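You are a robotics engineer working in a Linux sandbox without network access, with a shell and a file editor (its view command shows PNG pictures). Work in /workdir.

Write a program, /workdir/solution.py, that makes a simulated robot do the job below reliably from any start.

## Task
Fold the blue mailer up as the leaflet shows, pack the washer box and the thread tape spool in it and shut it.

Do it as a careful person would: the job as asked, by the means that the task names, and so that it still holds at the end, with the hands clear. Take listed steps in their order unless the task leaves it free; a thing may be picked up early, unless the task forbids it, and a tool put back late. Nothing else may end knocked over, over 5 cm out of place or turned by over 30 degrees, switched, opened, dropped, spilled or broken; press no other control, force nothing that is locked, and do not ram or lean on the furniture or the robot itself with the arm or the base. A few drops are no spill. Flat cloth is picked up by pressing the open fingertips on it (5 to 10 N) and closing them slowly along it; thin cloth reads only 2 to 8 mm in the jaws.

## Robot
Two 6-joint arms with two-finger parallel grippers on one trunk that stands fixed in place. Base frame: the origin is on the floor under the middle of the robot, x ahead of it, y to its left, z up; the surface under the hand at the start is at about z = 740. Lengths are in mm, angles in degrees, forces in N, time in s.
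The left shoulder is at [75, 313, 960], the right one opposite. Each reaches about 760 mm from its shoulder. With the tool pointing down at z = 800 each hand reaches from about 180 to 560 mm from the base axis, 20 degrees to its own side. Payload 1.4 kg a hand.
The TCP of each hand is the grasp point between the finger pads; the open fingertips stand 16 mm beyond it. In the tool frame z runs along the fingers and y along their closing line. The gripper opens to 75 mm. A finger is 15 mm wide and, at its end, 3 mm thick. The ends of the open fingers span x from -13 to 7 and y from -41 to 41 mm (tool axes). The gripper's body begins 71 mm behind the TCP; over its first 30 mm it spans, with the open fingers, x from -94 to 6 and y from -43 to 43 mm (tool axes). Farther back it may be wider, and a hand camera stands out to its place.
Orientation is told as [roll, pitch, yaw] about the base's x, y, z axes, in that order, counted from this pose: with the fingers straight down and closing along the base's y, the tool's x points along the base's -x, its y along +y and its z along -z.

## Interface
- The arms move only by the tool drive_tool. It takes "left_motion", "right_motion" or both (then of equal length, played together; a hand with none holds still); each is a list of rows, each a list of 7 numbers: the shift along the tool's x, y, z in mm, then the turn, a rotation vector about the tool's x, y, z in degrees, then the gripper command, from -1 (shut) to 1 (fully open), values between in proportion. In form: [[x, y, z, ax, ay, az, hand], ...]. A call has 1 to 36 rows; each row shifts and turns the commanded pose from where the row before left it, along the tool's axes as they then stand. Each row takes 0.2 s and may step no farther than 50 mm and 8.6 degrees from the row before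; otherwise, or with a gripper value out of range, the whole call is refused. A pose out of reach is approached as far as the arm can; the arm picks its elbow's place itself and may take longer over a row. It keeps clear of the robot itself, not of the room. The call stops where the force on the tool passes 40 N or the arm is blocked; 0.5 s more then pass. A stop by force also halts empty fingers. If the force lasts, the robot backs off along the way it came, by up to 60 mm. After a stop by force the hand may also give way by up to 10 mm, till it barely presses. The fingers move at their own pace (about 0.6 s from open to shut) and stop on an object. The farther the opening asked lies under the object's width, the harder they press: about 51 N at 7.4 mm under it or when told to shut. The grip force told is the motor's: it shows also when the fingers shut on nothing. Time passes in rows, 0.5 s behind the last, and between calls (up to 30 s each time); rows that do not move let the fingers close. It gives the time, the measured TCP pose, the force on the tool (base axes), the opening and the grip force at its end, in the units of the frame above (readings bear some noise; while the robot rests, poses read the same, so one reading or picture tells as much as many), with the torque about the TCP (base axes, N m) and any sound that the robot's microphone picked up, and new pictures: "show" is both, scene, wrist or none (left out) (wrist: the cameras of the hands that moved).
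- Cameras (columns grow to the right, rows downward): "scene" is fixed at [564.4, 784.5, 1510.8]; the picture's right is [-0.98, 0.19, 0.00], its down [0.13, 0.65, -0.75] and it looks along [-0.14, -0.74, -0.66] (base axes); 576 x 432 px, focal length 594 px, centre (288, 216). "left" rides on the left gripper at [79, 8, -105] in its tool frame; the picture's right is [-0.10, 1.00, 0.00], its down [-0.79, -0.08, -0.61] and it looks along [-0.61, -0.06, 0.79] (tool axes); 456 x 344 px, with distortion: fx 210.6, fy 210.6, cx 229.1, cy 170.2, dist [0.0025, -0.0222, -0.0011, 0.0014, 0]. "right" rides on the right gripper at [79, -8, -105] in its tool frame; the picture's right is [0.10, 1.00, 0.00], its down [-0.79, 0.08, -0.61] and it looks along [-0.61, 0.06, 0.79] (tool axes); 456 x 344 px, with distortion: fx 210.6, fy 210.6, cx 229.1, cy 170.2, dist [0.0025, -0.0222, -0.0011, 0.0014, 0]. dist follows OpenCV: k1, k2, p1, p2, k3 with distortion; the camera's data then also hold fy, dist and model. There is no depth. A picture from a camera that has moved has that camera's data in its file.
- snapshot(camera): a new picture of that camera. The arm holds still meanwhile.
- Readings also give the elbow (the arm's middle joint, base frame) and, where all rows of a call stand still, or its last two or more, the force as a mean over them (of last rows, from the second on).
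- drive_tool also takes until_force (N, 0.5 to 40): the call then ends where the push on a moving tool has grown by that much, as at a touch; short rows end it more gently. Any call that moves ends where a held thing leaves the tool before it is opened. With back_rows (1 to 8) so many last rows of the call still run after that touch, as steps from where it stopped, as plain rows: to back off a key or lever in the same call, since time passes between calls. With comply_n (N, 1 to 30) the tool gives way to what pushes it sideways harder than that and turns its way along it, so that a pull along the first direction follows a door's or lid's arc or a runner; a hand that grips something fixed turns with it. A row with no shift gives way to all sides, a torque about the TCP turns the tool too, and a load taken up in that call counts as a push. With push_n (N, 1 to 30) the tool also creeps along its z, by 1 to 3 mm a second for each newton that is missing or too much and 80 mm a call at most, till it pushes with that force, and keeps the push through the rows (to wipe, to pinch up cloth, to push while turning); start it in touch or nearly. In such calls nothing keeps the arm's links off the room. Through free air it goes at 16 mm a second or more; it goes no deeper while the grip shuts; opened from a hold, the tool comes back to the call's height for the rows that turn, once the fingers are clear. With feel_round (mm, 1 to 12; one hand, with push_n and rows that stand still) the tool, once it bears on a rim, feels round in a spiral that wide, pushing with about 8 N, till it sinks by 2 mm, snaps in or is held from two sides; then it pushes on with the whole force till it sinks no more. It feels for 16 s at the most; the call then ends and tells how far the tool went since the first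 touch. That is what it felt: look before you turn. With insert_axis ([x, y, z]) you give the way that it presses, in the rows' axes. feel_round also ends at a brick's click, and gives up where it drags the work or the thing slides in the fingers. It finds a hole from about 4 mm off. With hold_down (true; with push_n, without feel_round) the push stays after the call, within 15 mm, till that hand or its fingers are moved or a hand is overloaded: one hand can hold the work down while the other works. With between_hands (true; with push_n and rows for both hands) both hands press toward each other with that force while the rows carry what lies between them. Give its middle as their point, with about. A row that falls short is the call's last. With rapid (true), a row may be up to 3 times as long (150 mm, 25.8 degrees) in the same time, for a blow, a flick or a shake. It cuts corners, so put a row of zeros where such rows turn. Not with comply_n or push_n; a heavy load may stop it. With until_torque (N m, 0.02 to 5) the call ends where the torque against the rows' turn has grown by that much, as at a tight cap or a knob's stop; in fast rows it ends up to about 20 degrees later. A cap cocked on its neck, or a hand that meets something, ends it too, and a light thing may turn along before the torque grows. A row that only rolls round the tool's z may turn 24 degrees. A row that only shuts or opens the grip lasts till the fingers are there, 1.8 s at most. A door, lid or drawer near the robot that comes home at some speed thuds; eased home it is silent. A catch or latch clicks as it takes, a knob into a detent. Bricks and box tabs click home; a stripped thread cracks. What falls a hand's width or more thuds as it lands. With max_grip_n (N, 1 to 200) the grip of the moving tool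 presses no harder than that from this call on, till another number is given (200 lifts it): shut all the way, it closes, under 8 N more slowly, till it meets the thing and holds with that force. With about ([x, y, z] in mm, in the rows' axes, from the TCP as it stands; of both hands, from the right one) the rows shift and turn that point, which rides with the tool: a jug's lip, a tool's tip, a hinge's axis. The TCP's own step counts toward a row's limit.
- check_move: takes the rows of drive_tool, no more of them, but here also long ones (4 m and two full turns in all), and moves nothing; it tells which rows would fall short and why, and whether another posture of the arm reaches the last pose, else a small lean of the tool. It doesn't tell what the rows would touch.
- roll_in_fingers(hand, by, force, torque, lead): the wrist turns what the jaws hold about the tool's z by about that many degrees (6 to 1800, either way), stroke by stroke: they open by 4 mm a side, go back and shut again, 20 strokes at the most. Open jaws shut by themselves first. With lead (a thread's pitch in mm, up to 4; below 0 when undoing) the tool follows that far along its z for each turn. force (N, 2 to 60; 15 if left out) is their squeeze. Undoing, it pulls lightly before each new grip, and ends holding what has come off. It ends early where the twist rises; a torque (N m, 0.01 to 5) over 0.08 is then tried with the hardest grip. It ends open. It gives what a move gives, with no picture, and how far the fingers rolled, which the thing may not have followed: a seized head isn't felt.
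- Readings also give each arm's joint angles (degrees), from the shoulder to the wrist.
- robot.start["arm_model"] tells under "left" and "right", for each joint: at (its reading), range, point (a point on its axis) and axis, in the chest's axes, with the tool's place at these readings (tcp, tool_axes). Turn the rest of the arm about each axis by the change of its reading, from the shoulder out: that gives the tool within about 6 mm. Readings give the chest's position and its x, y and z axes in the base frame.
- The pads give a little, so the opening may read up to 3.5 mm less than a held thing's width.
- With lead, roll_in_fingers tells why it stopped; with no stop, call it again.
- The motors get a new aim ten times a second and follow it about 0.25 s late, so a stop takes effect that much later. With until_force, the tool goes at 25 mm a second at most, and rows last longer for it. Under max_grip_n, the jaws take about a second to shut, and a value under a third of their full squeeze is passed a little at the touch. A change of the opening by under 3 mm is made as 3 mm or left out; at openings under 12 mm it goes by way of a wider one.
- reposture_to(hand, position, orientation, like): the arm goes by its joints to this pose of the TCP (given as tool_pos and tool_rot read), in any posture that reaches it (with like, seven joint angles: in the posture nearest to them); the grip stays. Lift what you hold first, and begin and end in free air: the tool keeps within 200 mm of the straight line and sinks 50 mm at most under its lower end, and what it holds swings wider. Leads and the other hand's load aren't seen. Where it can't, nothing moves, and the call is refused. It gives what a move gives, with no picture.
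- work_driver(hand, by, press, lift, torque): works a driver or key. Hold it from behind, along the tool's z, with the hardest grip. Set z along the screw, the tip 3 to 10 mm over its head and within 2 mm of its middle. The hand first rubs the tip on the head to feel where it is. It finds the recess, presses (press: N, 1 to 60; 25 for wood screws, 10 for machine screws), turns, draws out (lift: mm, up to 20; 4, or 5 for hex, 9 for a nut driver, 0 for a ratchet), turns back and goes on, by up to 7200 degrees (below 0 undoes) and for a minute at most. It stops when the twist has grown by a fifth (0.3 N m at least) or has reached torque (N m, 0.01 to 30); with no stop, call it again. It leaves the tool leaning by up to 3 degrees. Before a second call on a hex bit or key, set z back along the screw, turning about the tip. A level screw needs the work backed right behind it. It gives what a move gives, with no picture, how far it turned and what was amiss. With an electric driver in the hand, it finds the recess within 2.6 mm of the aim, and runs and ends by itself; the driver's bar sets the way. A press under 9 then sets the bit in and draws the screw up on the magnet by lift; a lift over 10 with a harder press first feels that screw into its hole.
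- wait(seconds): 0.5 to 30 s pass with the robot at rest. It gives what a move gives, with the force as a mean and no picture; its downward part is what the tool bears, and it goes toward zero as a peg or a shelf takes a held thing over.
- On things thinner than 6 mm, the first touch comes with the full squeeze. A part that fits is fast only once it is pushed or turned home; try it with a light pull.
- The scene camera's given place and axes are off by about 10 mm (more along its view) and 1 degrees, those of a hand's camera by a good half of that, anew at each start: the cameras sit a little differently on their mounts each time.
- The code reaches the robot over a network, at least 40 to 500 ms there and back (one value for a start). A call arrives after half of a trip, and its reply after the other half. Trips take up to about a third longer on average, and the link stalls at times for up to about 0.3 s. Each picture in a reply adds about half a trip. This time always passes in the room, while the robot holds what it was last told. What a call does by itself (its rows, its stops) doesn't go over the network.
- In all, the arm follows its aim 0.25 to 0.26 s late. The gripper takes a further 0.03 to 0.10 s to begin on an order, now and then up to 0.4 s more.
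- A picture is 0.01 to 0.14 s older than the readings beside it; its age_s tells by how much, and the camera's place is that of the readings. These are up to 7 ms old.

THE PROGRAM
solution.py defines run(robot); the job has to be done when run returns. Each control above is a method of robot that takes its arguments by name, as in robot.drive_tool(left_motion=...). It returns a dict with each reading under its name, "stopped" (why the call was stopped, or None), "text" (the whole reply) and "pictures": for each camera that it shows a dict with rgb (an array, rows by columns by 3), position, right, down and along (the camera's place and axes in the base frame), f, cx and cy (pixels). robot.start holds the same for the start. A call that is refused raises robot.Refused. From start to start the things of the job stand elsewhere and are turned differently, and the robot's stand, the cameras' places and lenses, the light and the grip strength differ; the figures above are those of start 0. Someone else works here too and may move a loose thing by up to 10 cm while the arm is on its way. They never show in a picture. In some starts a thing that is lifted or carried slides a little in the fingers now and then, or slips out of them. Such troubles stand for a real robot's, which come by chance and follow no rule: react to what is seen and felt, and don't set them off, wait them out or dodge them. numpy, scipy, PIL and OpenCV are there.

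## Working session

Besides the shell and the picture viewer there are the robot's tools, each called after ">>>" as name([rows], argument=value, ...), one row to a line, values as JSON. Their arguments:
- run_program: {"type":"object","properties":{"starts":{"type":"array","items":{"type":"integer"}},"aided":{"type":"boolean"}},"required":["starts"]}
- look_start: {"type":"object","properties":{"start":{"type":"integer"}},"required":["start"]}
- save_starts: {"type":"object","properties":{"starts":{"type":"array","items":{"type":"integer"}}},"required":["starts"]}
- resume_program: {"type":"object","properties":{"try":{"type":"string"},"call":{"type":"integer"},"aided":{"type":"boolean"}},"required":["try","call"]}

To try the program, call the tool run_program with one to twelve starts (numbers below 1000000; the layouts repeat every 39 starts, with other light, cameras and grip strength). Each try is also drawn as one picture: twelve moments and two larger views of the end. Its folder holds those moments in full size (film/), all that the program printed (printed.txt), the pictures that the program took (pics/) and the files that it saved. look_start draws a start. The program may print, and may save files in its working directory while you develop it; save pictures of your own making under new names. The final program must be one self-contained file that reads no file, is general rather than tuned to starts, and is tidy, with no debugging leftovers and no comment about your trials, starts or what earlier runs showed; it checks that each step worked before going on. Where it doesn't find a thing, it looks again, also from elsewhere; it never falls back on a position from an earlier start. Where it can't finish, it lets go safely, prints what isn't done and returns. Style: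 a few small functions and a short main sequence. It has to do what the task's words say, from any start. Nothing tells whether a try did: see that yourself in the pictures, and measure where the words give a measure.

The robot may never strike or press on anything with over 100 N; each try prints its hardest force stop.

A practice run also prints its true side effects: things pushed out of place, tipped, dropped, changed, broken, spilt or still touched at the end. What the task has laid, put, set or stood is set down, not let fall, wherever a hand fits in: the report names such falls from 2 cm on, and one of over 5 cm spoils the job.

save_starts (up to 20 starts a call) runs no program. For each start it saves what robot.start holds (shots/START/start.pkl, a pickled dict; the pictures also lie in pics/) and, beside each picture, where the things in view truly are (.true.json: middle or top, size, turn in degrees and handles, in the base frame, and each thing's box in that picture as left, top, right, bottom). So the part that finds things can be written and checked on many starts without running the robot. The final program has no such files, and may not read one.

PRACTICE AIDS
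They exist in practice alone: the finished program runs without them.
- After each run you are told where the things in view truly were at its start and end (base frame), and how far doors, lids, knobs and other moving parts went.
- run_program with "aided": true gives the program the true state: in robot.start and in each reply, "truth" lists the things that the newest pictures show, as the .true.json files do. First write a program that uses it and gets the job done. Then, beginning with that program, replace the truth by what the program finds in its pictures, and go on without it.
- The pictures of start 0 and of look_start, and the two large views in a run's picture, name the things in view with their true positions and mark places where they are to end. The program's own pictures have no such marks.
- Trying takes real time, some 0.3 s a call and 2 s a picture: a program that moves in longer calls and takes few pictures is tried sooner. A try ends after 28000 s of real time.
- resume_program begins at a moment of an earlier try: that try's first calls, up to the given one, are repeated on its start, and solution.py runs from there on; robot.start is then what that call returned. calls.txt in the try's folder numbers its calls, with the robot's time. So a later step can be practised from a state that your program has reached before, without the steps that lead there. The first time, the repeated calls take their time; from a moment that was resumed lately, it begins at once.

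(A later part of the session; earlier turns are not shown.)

View /workdir/tmp/a.png

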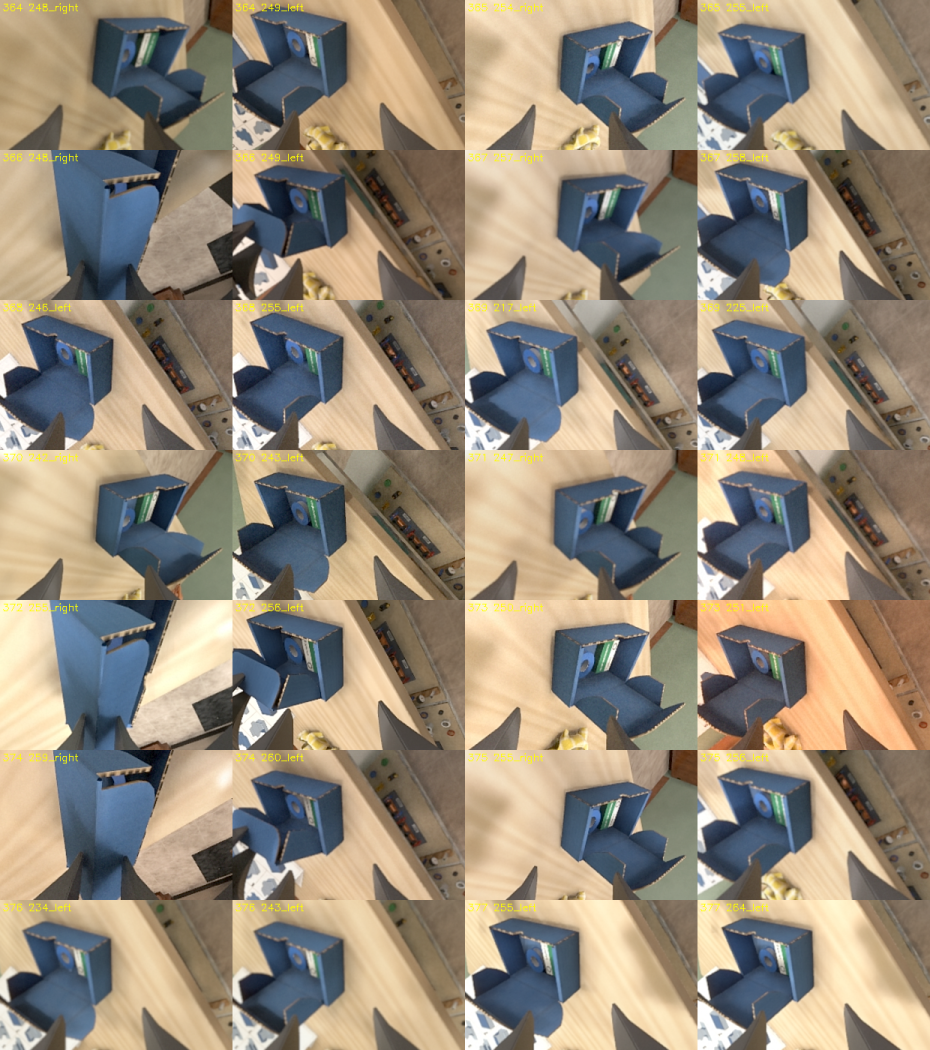

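>>> run_program(starts=[379,380,381,393,399,403,414,417,418,423,427,456])

```text
start 379: the program ran to its end; ended at 626 s after 228 calls; force stops 0; side effects: none; picture: runs/112_start379/film.png
truly, at the start (base frame, mm): blue mailer middle [277.0, -183.0, 741.0], turned -124.0 degrees; washer box middle [420.0, 78.0, 749.0], turned 25.0 degrees; blue mailer inside top [280.0, -185.0, 743.0], turned -124.0 degrees; thread tape spool middle [492.0, 35.0, 748.0], turned 24.0 degrees; blue mailer back wall middle [346.0, -229.0, 741.0], turned to -0.0 degrees (shut 90.0, open 0.0); blue mailer right back ear middle [285.0, -318.0, 741.0], turned to 0.0 degrees (shut 90.0, open 0.0); blue mailer lid middle [414.0, -274.0, 741.0], turned to -0.0 degrees (shut 90.0, open 0.0); blue mailer left back ear middle [405.0, -138.0, 741.0], turned to 0.0 degrees (shut 90.0, open 0.0); blue mailer right outer wall middle [212.0, -280.0, 741.0], turned to -0.0 degrees (shut 90.0, open 0.0); blue mailer right lid wing middle [360.0, -356.0, 741.0], turned to 0.0 degrees (shut 90.0, open 0.0); blue mailer left outer wall middle [342.0, -85.0, 741.0], turned to -0.0 degrees (shut 90.0, open 0.0); blue mailer front wall middle [208.0, -137.0, 741.0], turned to 0.0 degrees (shut 90.0, open 0.0); blue mailer left lid wing middle [469.0, -192.0, 741.0], turned to 0.0 degrees (shut 90.0, open 0.0); blue mailer right wall top middle [194.0, -307.0, 741.0], turned to 0.0 degrees (shut 90.0, open 0.0); blue mailer left wall top middle [360.0, -58.0, 741.0], turned to 0.0 degrees (shut 90.0, open 0.0); blue mailer right front ear middle [149.0, -228.0, 741.0], turned to -0.0 degrees (shut 90.0, open 0.0)
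truly, at the end (base frame, mm): blue mailer left wall top middle [400.0, 86.0, 799.0], turned to 92.6 degrees (shut 90.0, open 0.0); blue mailer right wall top middle [394.0, -84.0, 799.0], turned to 92.8 degrees (shut 90.0, open 0.0); blue mailer left outer wall middle [400.0, 90.0, 771.0], turned to 89.5 degrees (shut 90.0, open 0.0); blue mailer right outer wall middle [394.0, -87.0, 771.0], turned to 89.5 degrees (shut 90.0, open 0.0); blue mailer left inner wall middle [400.0, 82.0, 771.0], turned to 86.7 degrees (shut 90.0, open 0.0); blue mailer left lid wing middle [401.0, 76.0, 776.0], turned to 94.5 degrees (shut 90.0, open 0.0); blue mailer right inner wall middle [394.0, -80.0, 771.0], turned to 86.5 degrees (shut 90.0, open 0.0); blue mailer right lid wing middle [395.0, -74.0, 776.0], turned to 95.2 degrees (shut 90.0, open 0.0); blue mailer lid middle [398.0, 1.0, 797.0], turned to 91.4 degrees (shut 90.0, open 0.0); blue mailer front wall middle [343.0, 3.0, 770.0], turned to 89.3 degrees (shut 90.0, open 0.0); blue mailer back wall middle [451.0, -1.0, 771.0], turned to 91.1 degrees (shut 90.0, open 0.0); leaflet middle [579.0, -442.0, 873.0], turned -139.0 degrees; yellow dish towel middle [692.0, -43.0, 769.0], its own corners [[734.0, -161.0, 746.0], [697.0, -60.0, 741.0], [670.0, 46.0, 741.0], [757.0, -21.0, 741.0]], 16% lying open
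truly, parts that move: blue mailer back wall turns from 90 (shut) to 0 (open) degrees: -0 at the start, -0 to 137.5 on the way, 91.1 at the end; blue mailer right back ear turns from 90 (shut) to 0 (open) degrees: 0 at the start, -3.6 to 151.5 on the way, 89.5 at the end; blue mailer lid turns from 90 (shut) to 0 (open) degrees: -0 at the start, -0.9 to 91.4 on the way, 91.4 at the end; blue mailer left back ear turns from 90 (shut) to 0 (open) degrees: 0 at the start, -1.2 to 154.2 on the way, 89.5 at the end; blue mailer right outer wall turns from 90 (shut) to 0 (open) degrees: -0 at the start, -0 to 90.4 on the way, 89.5 at the end; blue mailer right lid wing turns from 90 (shut) to 0 (open) degrees: 0 at the start, -0.8 to 162.7 on the way, 95.2 at the end; blue mailer left outer wall turns from 90 (shut) to 0 (open) degrees: -0 at the start, -0 to 90.5 on the way, 89.5 at the end; blue mailer front wall turns from 90 (shut) to 0 (open) degrees: 0 at the start, 0 to 138.2 on the way, 89.3 at the end
The mailer is folded, packed and shut.

start 380: the program ran to its end; ended at 673 s after 229 calls; force stops 0; side effects: none; picture: runs/112_start380/film.png
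truly, at the start (base frame, mm): blue mailer middle [482.0, -197.0, 741.0], turned -167.0 degrees; washer box middle [586.0, 65.0, 749.0], turned 23.0 degrees; blue mailer inside top [483.0, -201.0, 743.0], turned -167.0 degrees; thread tape spool middle [645.0, -26.0, 748.0], turned 52.0 degrees; blue mailer right lid wing middle [425.0, -380.0, 741.0], turned to 0.0 degrees (shut 90.0, open 0.0); blue mailer right back ear middle [395.0, -301.0, 741.0], turned to 0.0 degrees (shut 90.0, open 0.0); blue mailer right inner wall middle [305.0, -239.0, 741.0], turned to 0.0 degrees (shut 90.0, open 0.0); blue mailer right wall top middle [336.0, -231.0, 741.0], turned to 0.0 degrees (shut 90.0, open 0.0); blue mailer right outer wall middle [368.0, -224.0, 741.0], turned to -0.0 degrees (shut 90.0, open 0.0); blue mailer tuck flap middle [538.0, -432.0, 741.0], turned to -0.0 degrees (shut 90.0, open 0.0); blue mailer lid middle [520.0, -357.0, 741.0], turned to -0.0 degrees (shut 90.0, open 0.0); blue mailer back wall middle [501.0, -278.0, 741.0], turned to -0.0 degrees (shut 90.0, open 0.0)
truly, at the end (base frame, mm): blue mailer right wall top middle [391.0, -158.0, 799.0], turned to 92.8 degrees (shut 90.0, open 0.0); blue mailer left wall top middle [419.0, 10.0, 799.0], turned to 92.5 degrees (shut 90.0, open 0.0); blue mailer right outer wall middle [391.0, -162.0, 771.0], turned to 89.5 degrees (shut 90.0, open 0.0); blue mailer right inner wall middle [392.0, -154.0, 771.0], turned to 86.5 degrees (shut 90.0, open 0.0); blue mailer right lid wing middle [394.0, -148.0, 776.0], turned to 94.9 degrees (shut 90.0, open 0.0); blue mailer left outer wall middle [419.0, 13.0, 771.0], turned to 89.5 degrees (shut 90.0, open 0.0); blue mailer left inner wall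 middle [418.0, 6.0, 771.0], turned to 86.8 degrees (shut 90.0, open 0.0); blue mailer left lid wing middle [418.0, 0.0, 776.0], turned to 95.0 degrees (shut 90.0, open 0.0); blue mailer lid middle [406.0, -74.0, 797.0], turned to 91.4 degrees (shut 90.0, open 0.0); blue mailer front wall middle [351.0, -65.0, 770.0], turned to 89.3 degrees (shut 90.0, open 0.0); blue mailer back wall middle [458.0, -83.0, 771.0], turned to 91.2 degrees (shut 90.0, open 0.0)
truly, parts that move: blue mailer right lid wing turns from 90 (shut) to 0 (open) degrees: 0 at the start, -1.2 to 161 on the way, 94.9 at the end; blue mailer right back ear turns from 90 (shut) to 0 (open) degrees: 0 at the start, -3.7 to 156 on the way, 89.5 at the end; blue mailer right inner wall turns from 90 (shut) to 0 (open) degrees: 0 at the start, 0 to 110.9 on the way, 86.5 at the end; blue mailer right wall top turns from 90 (shut) to 0 (open) degrees: 0 at the start, -0.3 to 99.3 on the way, 92.8 at the end; blue mailer right outer wall turns from 90 (shut) to 0 (open) degrees: -0 at the start, -1.1 to 90.4 on the way, 89.5 at the end; blue mailer tuck flap turns from 90 (shut) to 0 (open) degrees: -0 at the start, -1.3 to 115.1 on the way, 88.2 at the end; blue mailer lid turns from 90 (shut) to 0 (open) degrees: -0 at the start, -1.2 to 91.4 on the way, 91.4 at the end; blue mailer back wall turns from 90 (shut) to 0 (open) degrees: -0 at the start, -0.1 to 137.8 on the way, 91.2 at the end
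The mailer is folded, packed and shut.

start 381: the program ran to its end; ended at 590 s after 209 calls; force stops 0; side effects: none; picture: runs/112_start381/film.png
truly, at the start (base frame, mm): blue mailer middle [416.0, -2.0, 741.0], turned -166.0 degrees; washer box middle [624.0, 252.0, 749.0], turned -45.0 degrees; blue mailer inside top [417.0, -6.0, 743.0], turned -166.0 degrees; thread tape spool middle [690.0, 181.0, 748.0], turned 46.0 degrees; blue mailer tuck flap middle [473.0, -238.0, 741.0], turned to -0.0 degrees (shut 90.0, open 0.0); blue mailer right lid wing middle [359.0, -186.0, 741.0], turned to 0.0 degrees (shut 90.0, open 0.0); blue mailer lid middle [455.0, -162.0, 741.0], turned to -0.0 degrees (shut 90.0, open 0.0); blue mailer right back ear middle [330.0, -107.0, 741.0], turned to 0.0 degrees (shut 90.0, open 0.0); blue mailer left lid wing middle [550.0, -140.0, 741.0], turned to 0.0 degrees (shut 90.0, open 0.0); blue mailer back wall middle [436.0, -83.0, 741.0], turned to -0.0 degrees (shut 90.0, open 0.0)
truly, at the end (base frame, mm): blue mailer left wall top middle [372.0, 90.0, 799.0], turned to 92.1 degrees (shut 90.0, open 0.0); blue mailer right wall top middle [352.0, -79.0, 799.0], turned to 92.7 degrees (shut 90.0, open 0.0); blue mailer left outer wall middle [372.0, 94.0, 771.0], turned to 89.5 degrees (shut 90.0, open 0.0); blue mailer right outer wall middle [351.0, -82.0, 771.0], turned to 89.5 degrees (shut 90.0, open 0.0); blue mailer left inner wall middle [371.0, 86.0, 771.0], turned to 87.2 degrees (shut 90.0, open 0.0); blue mailer left lid wing middle [371.0, 80.0, 776.0], turned to 94.0 degrees (shut 90.0, open 0.0); blue mailer right lid wing middle [354.0, -70.0, 776.0], turned to 92.1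 degrees (shut 90.0, open 0.0); blue mailer right inner wall middle [352.0, -75.0, 771.0], turned to 86.6 degrees (shut 90.0, open 0.0); blue mailer lid middle [362.0, 6.0, 797.0], turned to 91.4 degrees (shut 90.0, open 0.0); blue mailer front wall middle [308.0, 12.0, 770.0], turned to 89.3 degrees (shut 90.0, open 0.0); blue mailer tuck flap middle [311.0, 12.0, 769.0], turned to 88.2 degrees (shut 90.0, open 0.0); blue mailer back wall middle [415.0, -1.0, 771.0], turned to 91.1 degrees (shut 90.0, open 0.0)
truly, parts that move: blue mailer tuck flap turns from 90 (shut) to 0 (open) degrees: -0 at the start, -1.5 to 128.4 on the way, 88.2 at the end; blue mailer right lid wing turns from 90 (shut) to 0 (open) degrees: 0 at the start, -1.3 to 159.5 on the way, 92.1 at the end; blue mailer lid turns from 90 (shut) to 0 (open) degrees: -0 at the start, -1.5 to 91.4 on the way, 91.4 at the end; blue mailer right back ear turns from 90 (shut) to 0 (open) degrees: 0 at the start, -3.7 to 151.9 on the way, 89.5 at the end; blue mailer left lid wing turns from 90 (shut) to 0 (open) degrees: 0 at the start, 0 to 160 on the way, 94 at the end; blue mailer back wall turns from 90 (shut) to 0 (open) degrees: -0 at the start, -0 to 137.3 on the way, 91.1 at the end; blue mailer front wall turns from 90 (shut) to 0 (open) degrees: 0 at the start, 0 to 137.8 on the way, 89.3 at the end; blue mailer left front ear turns from 90 (shut) to 0 (open) degrees: -0 at the start, -4.2 to 148.8 on the way, 89.5 at the end
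The mailer is folded, packed and shut.

start 393: the program ran to its end; ended at 618 s after 228 calls; force stops 0; side effects: none; picture: runs/112_start393/film.png
truly, at the start (base frame, mm): blue mailer middle [441.0, -101.0, 741.0], turned -108.0 degrees; washer box middle [575.0, 253.0, 749.0], turned -99.0 degrees; blue mailer inside top [445.0, -103.0, 743.0], turned -108.0 degrees; thread tape spool middle [660.0, 172.0, 748.0], turned 64.0 degrees; blue mailer right front ear middle [329.0, -178.0, 741.0], turned to -0.0 degrees (shut 90.0, open 0.0); blue mailer right outer wall middle [404.0, -213.0, 741.0], turned to -0.0 degrees (shut 90.0, open 0.0); blue mailer right wall top middle [393.0, -243.0, 741.0], turned to 0.0 degrees (shut 90.0, open 0.0); blue mailer front wall middle [362.0, -75.0, 741.0], turned to 0.0 degrees (shut 90.0, open 0.0); blue mailer right inner wall middle [383.0, -274.0, 741.0], turned to 0.0 degrees (shut 90.0, open 0.0); blue mailer right back ear middle [484.0, -230.0, 741.0], turned to 0.0 degrees (shut 90.0, open 0.0); blue mailer back wall middle [520.0, -128.0, 741.0], turned to -0.0 degrees (shut 90.0, open 0.0); blue mailer left front ear middle [398.0, 28.0, 741.0], turned to -0.0 degrees (shut 90.0, open 0.0); blue mailer left outer wall middle [478.0, 10.0, 741.0], turned to -0.0 degrees (shut 90.0, open 0.0); blue mailer right lid wing middle [566.0, -247.0, 741.0], turned to 0.0 degrees (shut 90.0, open 0.0); blue mailer lid middle [597.0, -153.0, 741.0], turned to -0.0 degrees (shut 90.0, open 0.0); blue mailer left back ear middle [553.0, -24.0, 741.0], turned to 0.0 degrees (shut 90.0, open 0.0)
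truly, at the end (base frame, mm): blue mailer right wall top middle [354.0, -94.0, 799.0], turned to 92.8 degrees (shut 90.0, open 0.0); blue mailer left wall top middle [369.0, 76.0, 799.0], turned to 92.4 degrees (shut 90.0, open 0.0); blue mailer right outer wall middle [354.0, -97.0, 771.0], turned to 89.5 degrees (shut 90.0, open 0.0); blue mailer right inner wall middle [354.0, -90.0, 771.0], turned to 86.4 degrees (shut 90.0, open 0.0); blue mailer right lid wing middle [356.0, -84.0, 776.0], turned to 94.6 degrees (shut 90.0, open 0.0); blue mailer left outer wall middle [369.0, 80.0, 771.0], turned to 89.5 degrees (shut 90.0, open 0.0); blue mailer left inner wall middle [368.0, 72.0, 771.0], turned to 86.9 degrees (shut 90.0, open 0.0); blue mailer left lid wing middle [369.0, 66.0, 776.0], turned to 94.8 degrees (shut 90.0, open 0.0); blue mailer lid middle [362.0, -9.0, 797.0], turned to 91.4 degrees (shut 90.0, open 0.0); blue mailer front wall middle [307.0, -4.0, 770.0], turned to 89.3 degrees (shut 90.0, open 0.0); blue mailer back wall middle [415.0, -13.0, 771.0], turned to 91.1 degrees (shut 90.0, open 0.0); leaflet middle [763.0, -300.0, 873.0], turned -134.0 degrees
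truly, parts that move: blue mailer right front ear turns from 90 (shut) to 0 (open) degrees: -0 at the start, -5.2 to 156 on the way, 89.5 at the end; blue mailer right outer wall turns from 90 (shut) to 0 (open) degrees: -0 at the start, -0 to 90.4 on the way, 89.5 at the end; blue mailer right wall top turns from 90 (shut) to 0 (open) degrees: 0 at the start, -0.1 to 98.1 on the way, 92.8 at the end; blue mailer front wall turns from 90 (shut) to 0 (open) degrees: 0 at the start, 0 to 138.5 on the way, 89.3 at the end; blue mailer right inner wall turns from 90 (shut) to 0 (open) degrees: 0 at the start, 0 to 99.1 on the way, 86.4 at the end; blue mailer right back ear turns from 90 (shut) to 0 (open) degrees: 0 at the start, -4.5 to 153.3 on the way, 89.5 at the end; blue mailer back wall turns from 90 (shut) to 0 (open) degrees: -0 at the start, -0 to 137.3 on the way, 91.1 at the end; blue mailer left front ear turns from 90 (shut) to 0 (open) degrees: -0 at the start, -5.2 to 143 on the way, 89.5 at the end
The mailer is folded, packed and shut.

start 399: the program ran to its end; ended at 676 s after 214 calls; force stops 0; side effects: none; picture: runs/112_start399/film.png
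truly, at the start (base frame, mm): blue mailer middle [386.0, 10.0, 741.0], turned -135.0 degrees; washer box middle [566.0, 293.0, 749.0], turned -117.0 degrees; blue mailer inside top [389.0, 7.0, 743.0], turned -135.0 degrees; thread tape spool middle [629.0, 184.0, 748.0], turned 45.0 degrees; blue mailer right outer wall middle [303.0, -73.0, 741.0], turned to -0.0 degrees (shut 90.0, open 0.0); blue mailer right wall top middle [280.0, -96.0, 741.0], turned to 0.0 degrees (shut 90.0, open 0.0); blue mailer right inner wall middle [257.0, -118.0, 741.0], turned to 0.0 degrees (shut 90.0, open 0.0); blue mailer right back ear middle [367.0, -124.0, 741.0], turned to 0.0 degrees (shut 90.0, open 0.0); blue mailer right front ear middle [251.0, -9.0, 741.0], turned to -0.0 degrees (shut 90.0, open 0.0); blue mailer back wall middle [445.0, -49.0, 741.0], turned to -0.0 degrees (shut 90.0, open 0.0); blue mailer front wall middle [327.0, 69.0, 741.0], turned to 0.0 degrees (shut 90.0, open 0.0); blue mailer right lid wing middle [433.0, -176.0, 741.0], turned to 0.0 degrees (shut 90.0, open 0.0); blue mailer lid middle [502.0, -106.0, 741.0], turned to -0.0 degrees (shut 90.0, open 0.0); blue mailer left outer wall middle [469.0, 93.0, 741.0], turned to -0.0 degrees (shut 90.0, open 0.0); blue mailer left back ear middle [520.0, 29.0, 741.0], turned to 0.0 degrees (shut 90.0, open 0.0); blue mailer left front ear middle [405.0, 145.0, 741.0], turned to -0.0 degrees (shut 90.0, open 0.0)
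truly, at the end (base frame, mm): blue mailer right wall top middle [359.0, -90.0, 799.0], turned to 92.9 degrees (shut 90.0, open 0.0); blue mailer left wall top middle [377.0, 80.0, 799.0], turned to 92.5 degrees (shut 90.0, open 0.0); blue mailer right outer wall middle [358.0, -93.0, 771.0], turned to 89.5 degrees (shut 90.0, open 0.0); blue mailer right inner wall middle [359.0, -86.0, 771.0], turned to 86.4 degrees (shut 90.0, open 0.0); blue mailer left outer wall middle [377.0, 83.0, 771.0], turned to 89.5 degrees (shut 90.0, open 0.0); blue mailer right lid wing middle [361.0, -80.0, 776.0], turned to 95.1 degrees (shut 90.0, open 0.0); blue mailer left inner wall middle [376.0, 76.0, 771.0], turned to 86.8 degrees (shut 90.0, open 0.0); blue mailer left lid wing middle [376.0, 70.0, 776.0], turned to 94.0 degrees (shut 90.0, open 0.0); blue mailer lid middle [368.0, -5.0, 797.0], turned to 91.4 degrees (shut 90.0, open 0.0); blue mailer front wall middle [314.0, 1.0, 770.0], turned to 89.3 degrees (shut 90.0, open 0.0); blue mailer back wall middle [421.0, -11.0, 771.0], turned to 91.2 degrees (shut 90.0, open 0.0); leaflet middle [696.0, -300.0, 873.0], turned -135.0 degrees
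truly, parts that move: blue mailer right outer wall turns from 90 (shut) to 0 (open) degrees: -0 at the start, -0 to 90.5 on the way, 89.5 at the end; blue mailer right wall top turns from 90 (shut) to 0 (open) degrees: 0 at the start, -0.2 to 99.2 on the way, 92.9 at the end; blue mailer right inner wall turns from 90 (shut) to 0 (open) degrees: 0 at the start, 0 to 108.6 on the way, 86.4 at the end; blue mailer right back ear turns from 90 (shut) to 0 (open) degrees: 0 at the start, -3.7 to 155.3 on the way, 89.5 at the end; blue mailer right front ear turns from 90 (shut) to 0 (open) degrees: -0 at the start, -5.7 to 155.2 on the way, 89.5 at the end; blue mailer back wall turns from 90 (shut) to 0 (open) degrees: -0 at the start, -0.1 to 137.4 on the way, 91.2 at the end; blue mailer front wall turns from 90 (shut) to 0 (open) degrees: 0 at the start, 0 to 138.8 on the way, 89.3 at the end; blue mailer right lid wing turns from 90 (shut) to 0 (open) degrees: 0 at the start, -2 to 160.9 on the way, 95.1 at the end
The mailer is folded, packed and shut.

start 403: the program ran to its end; ended at 724 s after 251 calls; force stops 0; side effects: none; picture: runs/112_start403/film.png
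truly, at the start (base frame, mm): blue mailer middle [313.0, -136.0, 741.0], turned -72.0 degrees; washer box middle [462.0, 164.0, 749.0], turned -13.0 degrees; blue mailer inside top [317.0, -135.0, 743.0], turned -72.0 degrees; thread tape spool middle [561.0, 83.0, 748.0], turned 40.0 degrees; blue mailer front wall middle [235.0, -162.0, 741.0], turned to 0.0 degrees (shut 90.0, open 0.0); blue mailer right outer wall middle [350.0, -248.0, 741.0], turned to -0.0 degrees (shut 90.0, open 0.0); blue mailer right front ear middle [270.0, -265.0, 741.0], turned to -0.0 degrees (shut 90.0, open 0.0); blue mailer back wall middle [392.0, -110.0, 741.0], turned to -0.0 degrees (shut 90.0, open 0.0); blue mailer right wall top middle [360.0, -279.0, 741.0], turned to 0.0 degrees (shut 90.0, open 0.0); blue mailer left front ear middle [201.0, -59.0, 741.0], turned to -0.0 degrees (shut 90.0, open 0.0); blue mailer left outer wall middle [276.0, -25.0, 741.0], turned to -0.0 degrees (shut 90.0, open 0.0); blue mailer right back ear middle [425.0, -214.0, 741.0], turned to 0.0 degrees (shut 90.0, open 0.0); blue mailer right inner wall middle [371.0, -309.0, 741.0], turned to 0.0 degrees (shut 90.0, open 0.0); blue mailer left back ear middle [356.0, -8.0, 741.0], turned to 0.0 degrees (shut 90.0, open 0.0); blue mailer left wall top middle [266.0, 6.0, 741.0], turned to 0.0 degrees (shut 90.0, open 0.0); blue mailer lid middle [469.0, -84.0, 741.0], turned to -0.0 degrees (shut 90.0, open 0.0)
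truly, at the end (base frame, mm): blue mailer right wall top middle [391.0, -68.0, 799.0], turned to 92.9 degrees (shut 90.0, open 0.0); blue mailer left wall top middle [397.0, 102.0, 799.0], turned to 92.3 degrees (shut 90.0, open 0.0); blue mailer right outer wall middle [390.0, -71.0, 771.0], turned to 89.5 degrees (shut 90.0, open 0.0); blue mailer left outer wall middle [397.0, 106.0, 771.0], turned to 89.5 degrees (shut 90.0, open 0.0); blue mailer right inner wall middle [391.0, -64.0, 771.0], turned to 86.4 degrees (shut 90.0, open 0.0); blue mailer right lid wing middle [392.0, -58.0, 776.0], turned to 94.2 degrees (shut 90.0, open 0.0); blue mailer left inner wall middle [397.0, 99.0, 771.0], turned to 87.0 degrees (shut 90.0, open 0.0); blue mailer left lid wing middle [397.0, 93.0, 776.0], turned to 94.5 degrees (shut 90.0, open 0.0); blue mailer lid middle [394.0, 17.0, 797.0], turned to 91.3 degrees (shut 90.0, open 0.0); blue mailer front wall middle [339.0, 19.0, 770.0], turned to 89.2 degrees (shut 90.0, open 0.0); blue mailer back wall middle [447.0, 15.0, 771.0], turned to 91.2 degrees (shut 90.0, open 0.0); leaflet middle [612.0, -363.0, 873.0], turned -151.0 degrees; yellow dish towel middle [727.0, -8.0, 769.0], its own corners [[770.0, -126.0, 746.0], [733.0, -24.0, 741.0], [706.0, 81.0, 741.0], [792.0, 14.0, 741.0]], 16% lying open
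truly, parts that move: blue mailer front wall turns from 90 (shut) to 0 (open) degrees: 0 at the start, 0 to 138.5 on the way, 89.2 at the end; blue mailer right outer wall turns from 90 (shut) to 0 (open) degrees: -0 at the start, -0 to 90.4 on the way, 89.5 at the end; blue mailer right front ear turns from 90 (shut) to 0 (open) degrees: -0 at the start, -5.3 to 151.4 on the way, 89.5 at the end; blue mailer back wall turns from 90 (shut) to 0 (open) degrees: -0 at the start, -0 to 137.6 on the way, 91.2 at the end; blue mailer right wall top turns from 90 (shut) to 0 (open) degrees: 0 at the start, -0.1 to 98.9 on the way, 92.9 at the end; blue mailer left front ear turns from 90 (shut) to 0 (open) degrees: -0 at the start, -5.3 to 149 on the way, 89.5 at the end; blue mailer left outer wall turns from 90 (shut) to 0 (open) degrees: -0 at the start, -0 to 90.4 on the way, 89.5 at the end; blue mailer right back ear turns from 90 (shut) to 0 (open) degrees: 0 at the start, -3.7 to 153.3 on the way, 89.5 at the end
The mailer is folded, packed and shut.

start 414: the program ran to its end; ended at 695 s after 225 calls; force stops 0; side effects: none; picture: runs/112_start414/film.png
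truly, at the start (base frame, mm): blue mailer middle [295.0, -96.0, 741.0], turned -130.0 degrees; washer box middle [470.0, 124.0, 749.0], turned 88.0 degrees; blue mailer inside top [298.0, -99.0, 743.0], turned -130.0 degrees; thread tape spool middle [530.0, -3.0, 748.0], turned 36.0 degrees; blue mailer back wall middle [358.0, -150.0, 741.0], turned to -0.0 degrees (shut 90.0, open 0.0); blue mailer right back ear middle [286.0, -232.0, 741.0], turned to 0.0 degrees (shut 90.0, open 0.0); blue mailer right outer wall middle [219.0, -186.0, 741.0], turned to -0.0 degrees (shut 90.0, open 0.0); blue mailer front wall middle [232.0, -43.0, 741.0], turned to 0.0 degrees (shut 90.0, open 0.0); blue mailer right wall top middle [198.0, -210.0, 741.0], turned to 0.0 degrees (shut 90.0, open 0.0); blue mailer lid middle [420.0, -203.0, 741.0], turned to -0.0 degrees (shut 90.0, open 0.0); blue mailer left back ear middle [427.0, -67.0, 741.0], turned to 0.0 degrees (shut 90.0, open 0.0); blue mailer left outer wall middle [371.0, -7.0, 741.0], turned to -0.0 degrees (shut 90.0, open 0.0); blue mailer right front ear middle [162.0, -126.0, 741.0], turned to -0.0 degrees (shut 90.0, open 0.0); blue mailer left front ear middle [303.0, 39.0, 741.0], turned to -0.0 degrees (shut 90.0, open 0.0); blue mailer right lid wing middle [357.0, -278.0, 741.0], turned to 0.0 degrees (shut 90.0, open 0.0); blue mailer right inner wall middle [177.0, -234.0, 741.0], turned to 0.0 degrees (shut 90.0, open 0.0)
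truly, at the end (base frame, mm): blue mailer left wall top middle [380.0, 89.0, 799.0], turned to 92.5 degrees (shut 90.0, open 0.0); blue mailer right wall top middle [369.0, -81.0, 799.0], turned to 92.7 degrees (shut 90.0, open 0.0); blue mailer left outer wall middle [380.0, 93.0, 771.0], turned to 89.5 degrees (shut 90.0, open 0.0); blue mailer right outer wall middle [369.0, -84.0, 771.0], turned to 89.5 degrees (shut 90.0, open 0.0); blue mailer left inner wall middle [379.0, 85.0, 771.0], turned to 86.8 degrees (shut 90.0, open 0.0); blue mailer left lid wing middle [380.0, 79.0, 776.0], turned to 96.1 degrees (shut 90.0, open 0.0); blue mailer right inner wall middle [369.0, -77.0, 771.0], turned to 86.6 degrees (shut 90.0, open 0.0); blue mailer right lid wing middle [370.0, -71.0, 776.0], turned to 93.8 degrees (shut 90.0, open 0.0); blue mailer lid middle [375.0, 4.0, 797.0], turned to 91.4 degrees (shut 90.0, open 0.0); blue mailer front wall middle [320.0, 8.0, 770.0], turned to 89.3 degrees (shut 90.0, open 0.0); blue mailer back wall middle [428.0, 1.0, 771.0], turned to 91.1 degrees (shut 90.0, open 0.0); leaflet middle [573.0, -447.0, 873.0], turned -154.0 degrees; yellow dish towel middle [727.0, -79.0, 769.0], its own corners [[770.0, -197.0, 746.0], [733.0, -95.0, 741.0], [706.0, 11.0, 741.0], [792.0, -57.0, 741.0]], 16% lying open
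truly, parts that move: blue mailer back wall turns from 90 (shut) to 0 (open) degrees: -0 at the start, -0 to 137.5 on the way, 91.1 at the end; blue mailer right back ear turns from 90 (shut) to 0 (open) degrees: 0 at the start, -3.7 to 151.5 on the way, 89.5 at the end; blue mailer right outer wall turns from 90 (shut) to 0 (open) degrees: -0 at the start, -1 to 90.4 on the way, 89.5 at the end; blue mailer front wall turns from 90 (shut) to 0 (open) degrees: 0 at the start, 0 to 137.8 on the way, 89.3 at the end; blue mailer right wall top turns from 90 (shut) to 0 (open) degrees: 0 at the start, -0.1 to 98.6 on the way, 92.7 at the end; blue mailer lid turns from 90 (shut) to 0 (open) degrees: -0 at the start, -1.3 to 91.4 on the way, 91.4 at the end; blue mailer left back ear turns from 90 (shut) to 0 (open) degrees: 0 at the start, -1.2 to 154.4 on the way, 89.5 at the end; blue mailer left outer wall turns from 90 (shut) to 0 (open) degrees: -0 at the start, -0 to 90.4 on the way, 89.5 at the end
The mailer is folded, packed and shut.

start 417: the program ran to its end; ended at 627 s after 229 calls; force stops 0; side effects: none; picture: runs/112_start417/film.png
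truly, at the start (base frame, mm): blue mailer middle [294.0, -46.0, 741.0], turned -122.0 degrees; washer box middle [424.0, 176.0, 749.0], turned 146.0 degrees; blue mailer inside top [298.0, -48.0, 743.0], turned -122.0 degrees; thread tape spool middle [514.0, 58.0, 748.0], turned 58.0 degrees; blue mailer right back ear middle [306.0, -181.0, 741.0], turned to 0.0 degrees (shut 90.0, open 0.0); blue mailer left front ear middle [283.0, 90.0, 741.0], turned to -0.0 degrees (shut 90.0, open 0.0); blue mailer right outer wall middle [232.0, -145.0, 741.0], turned to -0.0 degrees (shut 90.0, open 0.0); blue mailer back wall middle [365.0, -90.0, 741.0], turned to -0.0 degrees (shut 90.0, open 0.0); blue mailer left wall top middle [374.0, 81.0, 741.0], turned to 0.0 degrees (shut 90.0, open 0.0); blue mailer left outer wall middle [357.0, 54.0, 741.0], turned to -0.0 degrees (shut 90.0, open 0.0); blue mailer left inner wall middle [391.0, 108.0, 741.0], turned to 0.0 degrees (shut 90.0, open 0.0); blue mailer right wall top middle [215.0, -173.0, 741.0], turned to 0.0 degrees (shut 90.0, open 0.0); blue mailer right lid wing middle [382.0, -217.0, 741.0], turned to 0.0 degrees (shut 90.0, open 0.0); blue mailer right inner wall middle [198.0, -200.0, 741.0], turned to 0.0 degrees (shut 90.0, open 0.0); blue mailer lid middle [434.0, -133.0, 741.0], turned to -0.0 degrees (shut 90.0, open 0.0); blue mailer front wall middle [224.0, -2.0, 741.0], turned to 0.0 degrees (shut 90.0, open 0.0)
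truly, at the end (base frame, mm): blue mailer middle [384.0, 8.0, 741.0], turned -93.0 degrees; blue mailer right wall top middle [379.0, -77.0, 799.0], turned to 92.9 degrees (shut 90.0, open 0.0); blue mailer left wall top middle [388.0, 93.0, 799.0], turned to 92.5 degrees (shut 90.0, open 0.0); blue mailer right outer wall middle [379.0, -81.0, 771.0], turned to 89.5 degrees (shut 90.0, open 0.0); blue mailer left outer wall middle [388.0, 96.0, 771.0], turned to 89.5 degrees (shut 90.0, open 0.0); blue mailer right inner wall middle [380.0, -73.0, 771.0], turned to 86.4 degrees (shut 90.0, open 0.0); blue mailer right lid wing middle [381.0, -68.0, 776.0], turned to 94.1 degrees (shut 90.0, open 0.0); blue mailer left inner wall middle [388.0, 89.0, 771.0], turned to 86.8 degrees (shut 90.0, open 0.0); blue mailer left lid wing middle [388.0, 83.0, 776.0], turned to 94.0 degrees (shut 90.0, open 0.0); blue mailer lid middle [384.0, 8.0, 797.0], turned to 91.4 degrees (shut 90.0, open 0.0); blue mailer front wall middle [329.0, 11.0, 770.0], turned to 89.3 degrees (shut 90.0, open 0.0); blue mailer back wall middle [437.0, 5.0, 771.0], turned to 91.2 degrees (shut 90.0, open 0.0); leaflet middle [579.0, -471.0, 873.0], turned -125.0 degrees; yellow dish towel middle [692.0, -43.0, 769.0], its own corners [[734.0, -161.0, 746.0], [697.0, -60.0, 741.0], [670.0, 46.0, 741.0], [757.0, -21.0, 741.0]], 16% lying open
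truly, parts that move: blue mailer right back ear turns from 90 (shut) to 0 (open) degrees: 0 at the start, -3.6 to 155.1 on the way, 89.5 at the end; blue mailer left front ear turns from 90 (shut) to 0 (open) degrees: -0 at the start, -4.5 to 146.7 on the way, 89.5 at the end; blue mailer right outer wall turns from 90 (shut) to 0 (open) degrees: -0 at the start, -0 to 90.4 on the way, 89.5 at the end; blue mailer back wall turns from 90 (shut) to 0 (open) degrees: -0 at the start, -0 to 137.7 on the way, 91.2 at the end; blue mailer left wall top turns from 90 (shut) to 0 (open) degrees: 0 at the start, -0.2 to 94.2 on the way, 92.5 at the end; blue mailer left outer wall turns from 90 (shut) to 0 (open) degrees: -0 at the start, -0 to 90.4 on the way, 89.5 at the end; blue mailer left inner wall turns from 90 (shut) to 0 (open) degrees: 0 at the start, 0 to 107.3 on the way, 86.8 at the end; blue mailer right wall top turns from 90 (shut) to 0 (open) degrees: 0 at the start, -0.2 to 98.4 on the way, 92.9 at the end
The mailer is folded, packed and shut.

start 418: the program ran to its end; ended at 642 s after 242 calls; force stops 0; side effects: none; picture: runs/112_start418/film.png
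truly, at the start (base frame, mm): blue mailer middle [277.0, -183.0, 741.0], turned -124.0 degrees; washer box middle [420.0, 78.0, 749.0], turned 25.0 degrees; blue mailer inside top [280.0, -185.0, 743.0], turned -124.0 degrees; thread tape spool middle [492.0, 35.0, 748.0], turned 24.0 degrees; blue mailer back wall middle [346.0, -229.0, 741.0], turned to -0.0 degrees (shut 90.0, open 0.0); blue mailer right back ear middle [285.0, -318.0, 741.0], turned to 0.0 degrees (shut 90.0, open 0.0); blue mailer right outer wall middle [212.0, -280.0, 741.0], turned to -0.0 degrees (shut 90.0, open 0.0); blue mailer lid middle [414.0, -274.0, 741.0], turned to -0.0 degrees (shut 90.0, open 0.0); blue mailer right lid wing middle [360.0, -356.0, 741.0], turned to 0.0 degrees (shut 90.0, open 0.0); blue mailer right wall top middle [194.0, -307.0, 741.0], turned to 0.0 degrees (shut 90.0, open 0.0); blue mailer left back ear middle [405.0, -138.0, 741.0], turned to 0.0 degrees (shut 90.0, open 0.0); blue mailer front wall middle [208.0, -137.0, 741.0], turned to 0.0 degrees (shut 90.0, open 0.0); blue mailer right inner wall middle [176.0, -334.0, 741.0], turned to 0.0 degrees (shut 90.0, open 0.0); blue mailer right front ear middle [149.0, -228.0, 741.0], turned to -0.0 degrees (shut 90.0, open 0.0); blue mailer left outer wall middle [342.0, -85.0, 741.0], turned to -0.0 degrees (shut 90.0, open 0.0); blue mailer left lid wing middle [469.0, -192.0, 741.0], turned to 0.0 degrees (shut 90.0, open 0.0)
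truly, at the end (base frame, mm): blue mailer right wall top middle [385.0, -87.0, 799.0], turned to 92.9 degrees (shut 90.0, open 0.0); blue mailer left wall top middle [393.0, 83.0, 799.0], turned to 92.6 degrees (shut 90.0, open 0.0); blue mailer right outer wall middle [385.0, -90.0, 771.0], turned to 89.5 degrees (shut 90.0, open 0.0); blue mailer right inner wall middle [385.0, -83.0, 771.0], turned to 86.4 degrees (shut 90.0, open 0.0); blue mailer right lid wing middle [386.0, -78.0, 776.0], turned to 93.6 degrees (shut 90.0, open 0.0); blue mailer left outer wall middle [393.0, 86.0, 771.0], turned to 89.5 degrees (shut 90.0, open 0.0); blue mailer left inner wall middle [392.0, 79.0, 771.0], turned to 86.7 degrees (shut 90.0, open 0.0); blue mailer left lid wing middle [393.0, 74.0, 776.0], turned to 93.2 degrees (shut 90.0, open 0.0); blue mailer lid middle [389.0, -2.0, 797.0], turned to 91.4 degrees (shut 90.0, open 0.0); blue mailer front wall middle [334.0, 0.0, 770.0], turned to 89.3 degrees (shut 90.0, open 0.0); blue mailer back wall middle [442.0, -4.0, 771.0], turned to 91.2 degrees (shut 90.0, open 0.0); leaflet middle [579.0, -442.0, 873.0], turned -139.0 degrees; yellow dish towel middle [692.0, -43.0, 769.0], its own corners [[734.0, -161.0, 746.0], [697.0, -60.0, 741.0], [670.0, 46.0, 741.0], [757.0, -21.0, 741.0]], 16% lying open
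truly, parts that move: blue mailer back wall turns from 90 (shut) to 0 (open) degrees: -0 at the start, -0.1 to 137.6 on the way, 91.2 at the end; blue mailer right back ear turns from 90 (shut) to 0 (open) degrees: 0 at the start, -3.7 to 154.2 on the way, 89.5 at the end; blue mailer right outer wall turns from 90 (shut) to 0 (open) degrees: -0 at the start, -0.1 to 90.4 on the way, 89.5 at the end; blue mailer lid turns from 90 (shut) to 0 (open) degrees: -0 at the start, -1.3 to 91.4 on the way, 91.4 at the end; blue mailer right lid wing turns from 90 (shut) to 0 (open) degrees: 0 at the start, -1.4 to 160.9 on the way, 93.6 at the end; blue mailer right wall top turns from 90 (shut) to 0 (open) degrees: 0 at the start, -0.2 to 99.3 on the way, 92.9 at the end; blue mailer left back ear turns from 90 (shut) to 0 (open) degrees: 0 at the start, -1.2 to 153.2 on the way, 89.5 at the end; blue mailer front wall turns from 90 (shut) to 0 (open) degrees: 0 at the start, 0 to 138.1 on the way, 89.3 at the end
The mailer is folded, packed and shut.

start 423: the program ran to its end; ended at 625 s after 214 calls; force stops 0; side effects: none; picture: runs/112_start423/film.png
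truly, at the start (base frame, mm): blue mailer middle [437.0, 83.0, 741.0], turned -90.0 degrees; washer box middle [489.0, 586.0, 749.0], turned 142.0 degrees; blue mailer inside top [441.0, 83.0, 743.0], turned -90.0 degrees; thread tape spool middle [429.0, 409.0, 748.0], turned 73.0 degrees; blue mailer right inner wall middle [436.0, -98.0, 741.0], turned to 0.0 degrees (shut 90.0, open 0.0); blue mailer right wall top middle [436.0, -67.0, 741.0], turned to 0.0 degrees (shut 90.0, open 0.0); blue mailer right front ear middle [355.0, -25.0, 741.0], turned to -0.0 degrees (shut 90.0, open 0.0); blue mailer right outer wall middle [436.0, -34.0, 741.0], turned to -0.0 degrees (shut 90.0, open 0.0); blue mailer right back ear middle [518.0, -26.0, 741.0], turned to 0.0 degrees (shut 90.0, open 0.0)
truly, at the end (base frame, mm): blue mailer right wall top middle [387.0, -87.0, 799.0], turned to 92.8 degrees (shut 90.0, open 0.0); blue mailer left wall top middle [403.0, 82.0, 799.0], turned to 92.5 degrees (shut 90.0, open 0.0); blue mailer right outer wall middle [386.0, -91.0, 771.0], turned to 89.5 degrees (shut 90.0, open 0.0); blue mailer right inner wall middle [387.0, -84.0, 771.0], turned to 86.5 degrees (shut 90.0, open 0.0); blue mailer right lid wing middle [388.0, -77.0, 776.0], turned to 94.9 degrees (shut 90.0, open 0.0); blue mailer left outer wall middle [403.0, 86.0, 771.0], turned to 89.5 degrees (shut 90.0, open 0.0); blue mailer left inner wall middle [402.0, 78.0, 771.0], turned to 86.8 degrees (shut 90.0, open 0.0); blue mailer left lid wing middle [402.0, 72.0, 776.0], turned to 94.8 degrees (shut 90.0, open 0.0); blue mailer lid middle [395.0, -3.0, 797.0], turned to 91.2 degrees (shut 90.0, open 0.0); blue mailer front wall middle [340.0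, 3.0, 770.0], turned to 89.1 degrees (shut 90.0, open 0.0)
truly, parts that move: blue mailer right inner wall turns from 90 (shut) to 0 (open) degrees: 0 at the start, 0 to 109.5 on the way, 86.5 at the end; blue mailer right wall top turns from 90 (shut) to 0 (open) degrees: 0 at the start, -0.2 to 99.3 on the way, 92.8 at the end; blue mailer right front ear turns from 90 (shut) to 0 (open) degrees: -0 at the start, -4.7 to 154 on the way, 89.5 at the end; blue mailer right outer wall turns from 90 (shut) to 0 (open) degrees: -0 at the start, -0.2 to 90.4 on the way, 89.5 at the end; blue mailer right back ear turns from 90 (shut) to 0 (open) degrees: 0 at the start, -3.8 to 151 on the way, 89.5 at the end; blue mailer left inner wall turns from 90 (shut) to 0 (open) degrees: 0 at the start, 0 to 109.3 on the way, 86.8 at the end; blue mailer left wall top turns from 90 (shut) to 0 (open) degrees: 0 at the start, -0.3 to 94.2 on the way, 92.5 at the end; blue mailer left front ear turns from 90 (shut) to 0 (open) degrees: -0 at the start, -4.7 to 144 on the way, 89.5 at the end
The mailer is folded, packed and shut.

start 427: the program ran to its end; ended at 660 s after 231 calls; force stops 0; side effects: none; picture: runs/112_start427/film.png
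truly, at the start (base frame, mm): blue mailer middle [244.0, -131.0, 741.0], turned -135.0 degrees; washer box middle [383.0, 83.0, 749.0], turned 145.0 degrees; blue mailer inside top [247.0, -134.0, 743.0], turned -135.0 degrees; thread tape spool middle [488.0, 42.0, 748.0], turned 45.0 degrees; blue mailer left lid wing middle [430.0, -179.0, 741.0], turned to 0.0 degrees (shut 90.0, open 0.0); blue mailer lid middle [361.0, -248.0, 741.0], turned to -0.0 degrees (shut 90.0, open 0.0); blue mailer back wall middle [303.0, -190.0, 741.0], turned to -0.0 degrees (shut 90.0, open 0.0); blue mailer left back ear middle [379.0, -112.0, 741.0], turned to 0.0 degrees (shut 90.0, open 0.0); blue mailer tuck flap middle [415.0, -302.0, 741.0], turned to -0.0 degrees (shut 90.0, open 0.0); blue mailer left front ear middle [263.0, 3.0, 741.0], turned to -0.0 degrees (shut 90.0, open 0.0); blue mailer left inner wall middle [373.0, -3.0, 741.0], turned to 0.0 degrees (shut 90.0, open 0.0); blue mailer left wall top middle [350.0, -25.0, 741.0], turned to 0.0 degrees (shut 90.0, open 0.0); blue mailer right lid wing middle [292.0, -317.0, 741.0], turned to 0.0 degrees (shut 90.0, open 0.0); blue mailer left outer wall middle [327.0, -48.0, 741.0], turned to -0.0 degrees (shut 90.0, open 0.0); blue mailer right back ear middle [225.0, -266.0, 741.0], turned to 0.0 degrees (shut 90.0, open 0.0); blue mailer front wall middle [186.0, -73.0, 741.0], turned to 0.0 degrees (shut 90.0, open 0.0)
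truly, at the end (base frame, mm): blue mailer right wall top middle [375.0, -75.0, 799.0], turned to 92.8 degrees (shut 90.0, open 0.0); blue mailer left wall top middle [388.0, 95.0, 799.0], turned to 92.6 degrees (shut 90.0, open 0.0); blue mailer right outer wall middle [375.0, -79.0, 771.0], turned to 89.5 degrees (shut 90.0, open 0.0); blue mailer right inner wall middle [375.0, -72.0, 771.0], turned to 86.5 degrees (shut 90.0, open 0.0); blue mailer right lid wing middle [377.0, -66.0, 776.0], turned to 94.0 degrees (shut 90.0, open 0.0); blue mailer left outer wall middle [388.0, 98.0, 771.0], turned to 89.5 degrees (shut 90.0, open 0.0); blue mailer left inner wall middle [388.0, 91.0, 771.0], turned to 86.7 degrees (shut 90.0, open 0.0); blue mailer left lid wing middle [388.0, 84.0, 776.0], turned to 96.2 degrees (shut 90.0, open 0.0); blue mailer lid middle [382.0, 10.0, 797.0], turned to 91.4 degrees (shut 90.0, open 0.0); blue mailer front wall middle [327.0, 14.0, 770.0], turned to 89.3 degrees (shut 90.0, open 0.0); blue mailer back wall middle [435.0, 6.0, 771.0], turned to 91.1 degrees (shut 90.0, open 0.0); leaflet middle [554.0, -441.0, 873.0], turned -135.0 degrees; yellow dish towel middle [692.0, -43.0, 769.0], its own corners [[734.0, -161.0, 746.0], [697.0, -60.0, 741.0], [670.0, 46.0, 741.0], [757.0, -21.0, 741.0]], 16% lying open
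truly, parts that move: blue mailer left lid wing turns from 90 (shut) to 0 (open) degrees: 0 at the start, 0 to 163.3 on the way, 96.2 at the end; blue mailer lid turns from 90 (shut) to 0 (open) degrees: -0 at the start, -1.5 to 91.4 on the way, 91.4 at the end; blue mailer back wall turns from 90 (shut) to 0 (open) degrees: -0 at the start, -0 to 137.4 on the way, 91.1 at the end; blue mailer left back ear turns from 90 (shut) to 0 (open) degrees: 0 at the start, -1.2 to 158.1 on the way, 89.5 at the end; blue mailer tuck flap turns from 90 (shut) to 0 (open) degrees: -0 at the start, -1.5 to 122.9 on the way, 88.2 at the end; blue mailer left front ear turns from 90 (shut) to 0 (open) degrees: -0 at the start, -4.1 to 141.7 on the way, 89.5 at the end; blue mailer left inner wall turns from 90 (shut) to 0 (open) degrees: 0 at the start, 0 to 110.8 on the way, 86.7 at the end; blue mailer left wall top turns from 90 (shut) to 0 (open) degrees: 0 at the start, -0.3 to 94.2 on the way, 92.6 at the end
The mailer is folded, packed and shut.

start 456: the program ran to its end; ended at 664 s after 240 calls; force stops 0; side effects: none; picture: runs/112_start456/film.png
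truly, at the start (base frame, mm): blue mailer middle [294.0, -46.0, 741.0], turned -122.0 degrees; washer box middle [424.0, 176.0, 749.0], turned 146.0 degrees; blue mailer inside top [298.0, -48.0, 743.0], turned -122.0 degrees; thread tape spool middle [514.0, 58.0, 748.0], turned 58.0 degrees; blue mailer left front ear middle [283.0, 90.0, 741.0], turned to -0.0 degrees (shut 90.0, open 0.0); blue mailer back wall middle [365.0, -90.0, 741.0], turned to -0.0 degrees (shut 90.0, open 0.0); blue mailer right back ear middle [306.0, -181.0, 741.0], turned to 0.0 degrees (shut 90.0, open 0.0); blue mailer left wall top middle [374.0, 81.0, 741.0], turned to 0.0 degrees (shut 90.0, open 0.0); blue mailer left outer wall middle [357.0, 54.0, 741.0], turned to -0.0 degrees (shut 90.0, open 0.0); blue mailer right outer wall middle [232.0, -145.0, 741.0], turned to -0.0 degrees (shut 90.0, open 0.0); blue mailer left inner wall middle [391.0, 108.0, 741.0], turned to 0.0 degrees (shut 90.0, open 0.0); blue mailer right wall top middle [215.0, -173.0, 741.0], turned to 0.0 degrees (shut 90.0, open 0.0); blue mailer lid middle [434.0, -133.0, 741.0], turned to -0.0 degrees (shut 90.0, open 0.0); blue mailer right lid wing middle [382.0, -217.0, 741.0], turned to 0.0 degrees (shut 90.0, open 0.0); blue mailer right inner wall middle [198.0, -200.0, 741.0], turned to 0.0 degrees (shut 90.0, open 0.0); blue mailer front wall middle [224.0, -2.0, 741.0], turned to 0.0 degrees (shut 90.0, open 0.0)
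truly, at the end (base frame, mm): blue mailer left wall top middle [380.0, 99.0, 799.0], turned to 92.6 degrees (shut 90.0, open 0.0); blue mailer right wall top middle [372.0, -71.0, 799.0], turned to 92.9 degrees (shut 90.0, open 0.0); blue mailer left outer wall middle [381.0, 102.0, 771.0], turned to 89.5 degrees (shut 90.0, open 0.0); blue mailer left lid wing middle [381.0, 90.0, 776.0], turned to 92.6 degrees (shut 90.0, open 0.0); blue mailer left inner wall middle [380.0, 95.0, 771.0], turned to 86.7 degrees (shut 90.0, open 0.0); blue mailer right outer wall middle [372.0, -75.0, 771.0], turned to 89.5 degrees (shut 90.0, open 0.0); blue mailer right inner wall middle [372.0, -67.0, 771.0], turned to 86.4 degrees (shut 90.0, open 0.0); blue mailer right lid wing middle [373.0, -61.0, 776.0], turned to 95.5 degrees (shut 90.0, open 0.0); blue mailer lid middle [376.0, 14.0, 797.0], turned to 91.3 degrees (shut 90.0, open 0.0); blue mailer front wall middle [322.0, 17.0, 770.0], turned to 89.1 degrees (shut 90.0, open 0.0); leaflet middle [579.0, -471.0, 873.0], turned -125.0 degrees; yellow dish towel middle [692.0, -43.0, 769.0], its own corners [[734.0, -161.0, 746.0], [697.0, -59.0, 741.0], [671.0, 46.0, 741.0], [757.0, -21.0, 741.0]], 16% lying open
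truly, parts that move: blue mailer left front ear turns from 90 (shut) to 0 (open) degrees: -0 at the start, -5.3 to 144.8 on the way, 89.5 at the end; blue mailer back wall turns from 90 (shut) to 0 (open) degrees: -0 at the start, -0 to 137.7 on the way, 91.3 at the end; blue mailer right back ear turns from 90 (shut) to 0 (open) degrees: 0 at the start, -3.7 to 152.5 on the way, 89.5 at the end; blue mailer left wall top turns from 90 (shut) to 0 (open) degrees: 0 at the start, -0.2 to 94.3 on the way, 92.6 at the end; blue mailer left outer wall turns from 90 (shut) to 0 (open) degrees: -0 at the start, -0 to 90.4 on the way, 89.5 at the end; blue mailer right outer wall turns from 90 (shut) to 0 (open) degrees: -0 at the start, -0.3 to 90.4 on the way, 89.5 at the end; blue mailer left inner wall turns from 90 (shut) to 0 (open) degrees: 0 at the start, 0 to 107.7 on the way, 86.7 at the end; blue mailer right wall top turns from 90 (shut) to 0 (open) degrees: 0 at the start, -0.1 to 98.3 on the way, 92.9 at the end
The mailer is folded, packed and shut.
```

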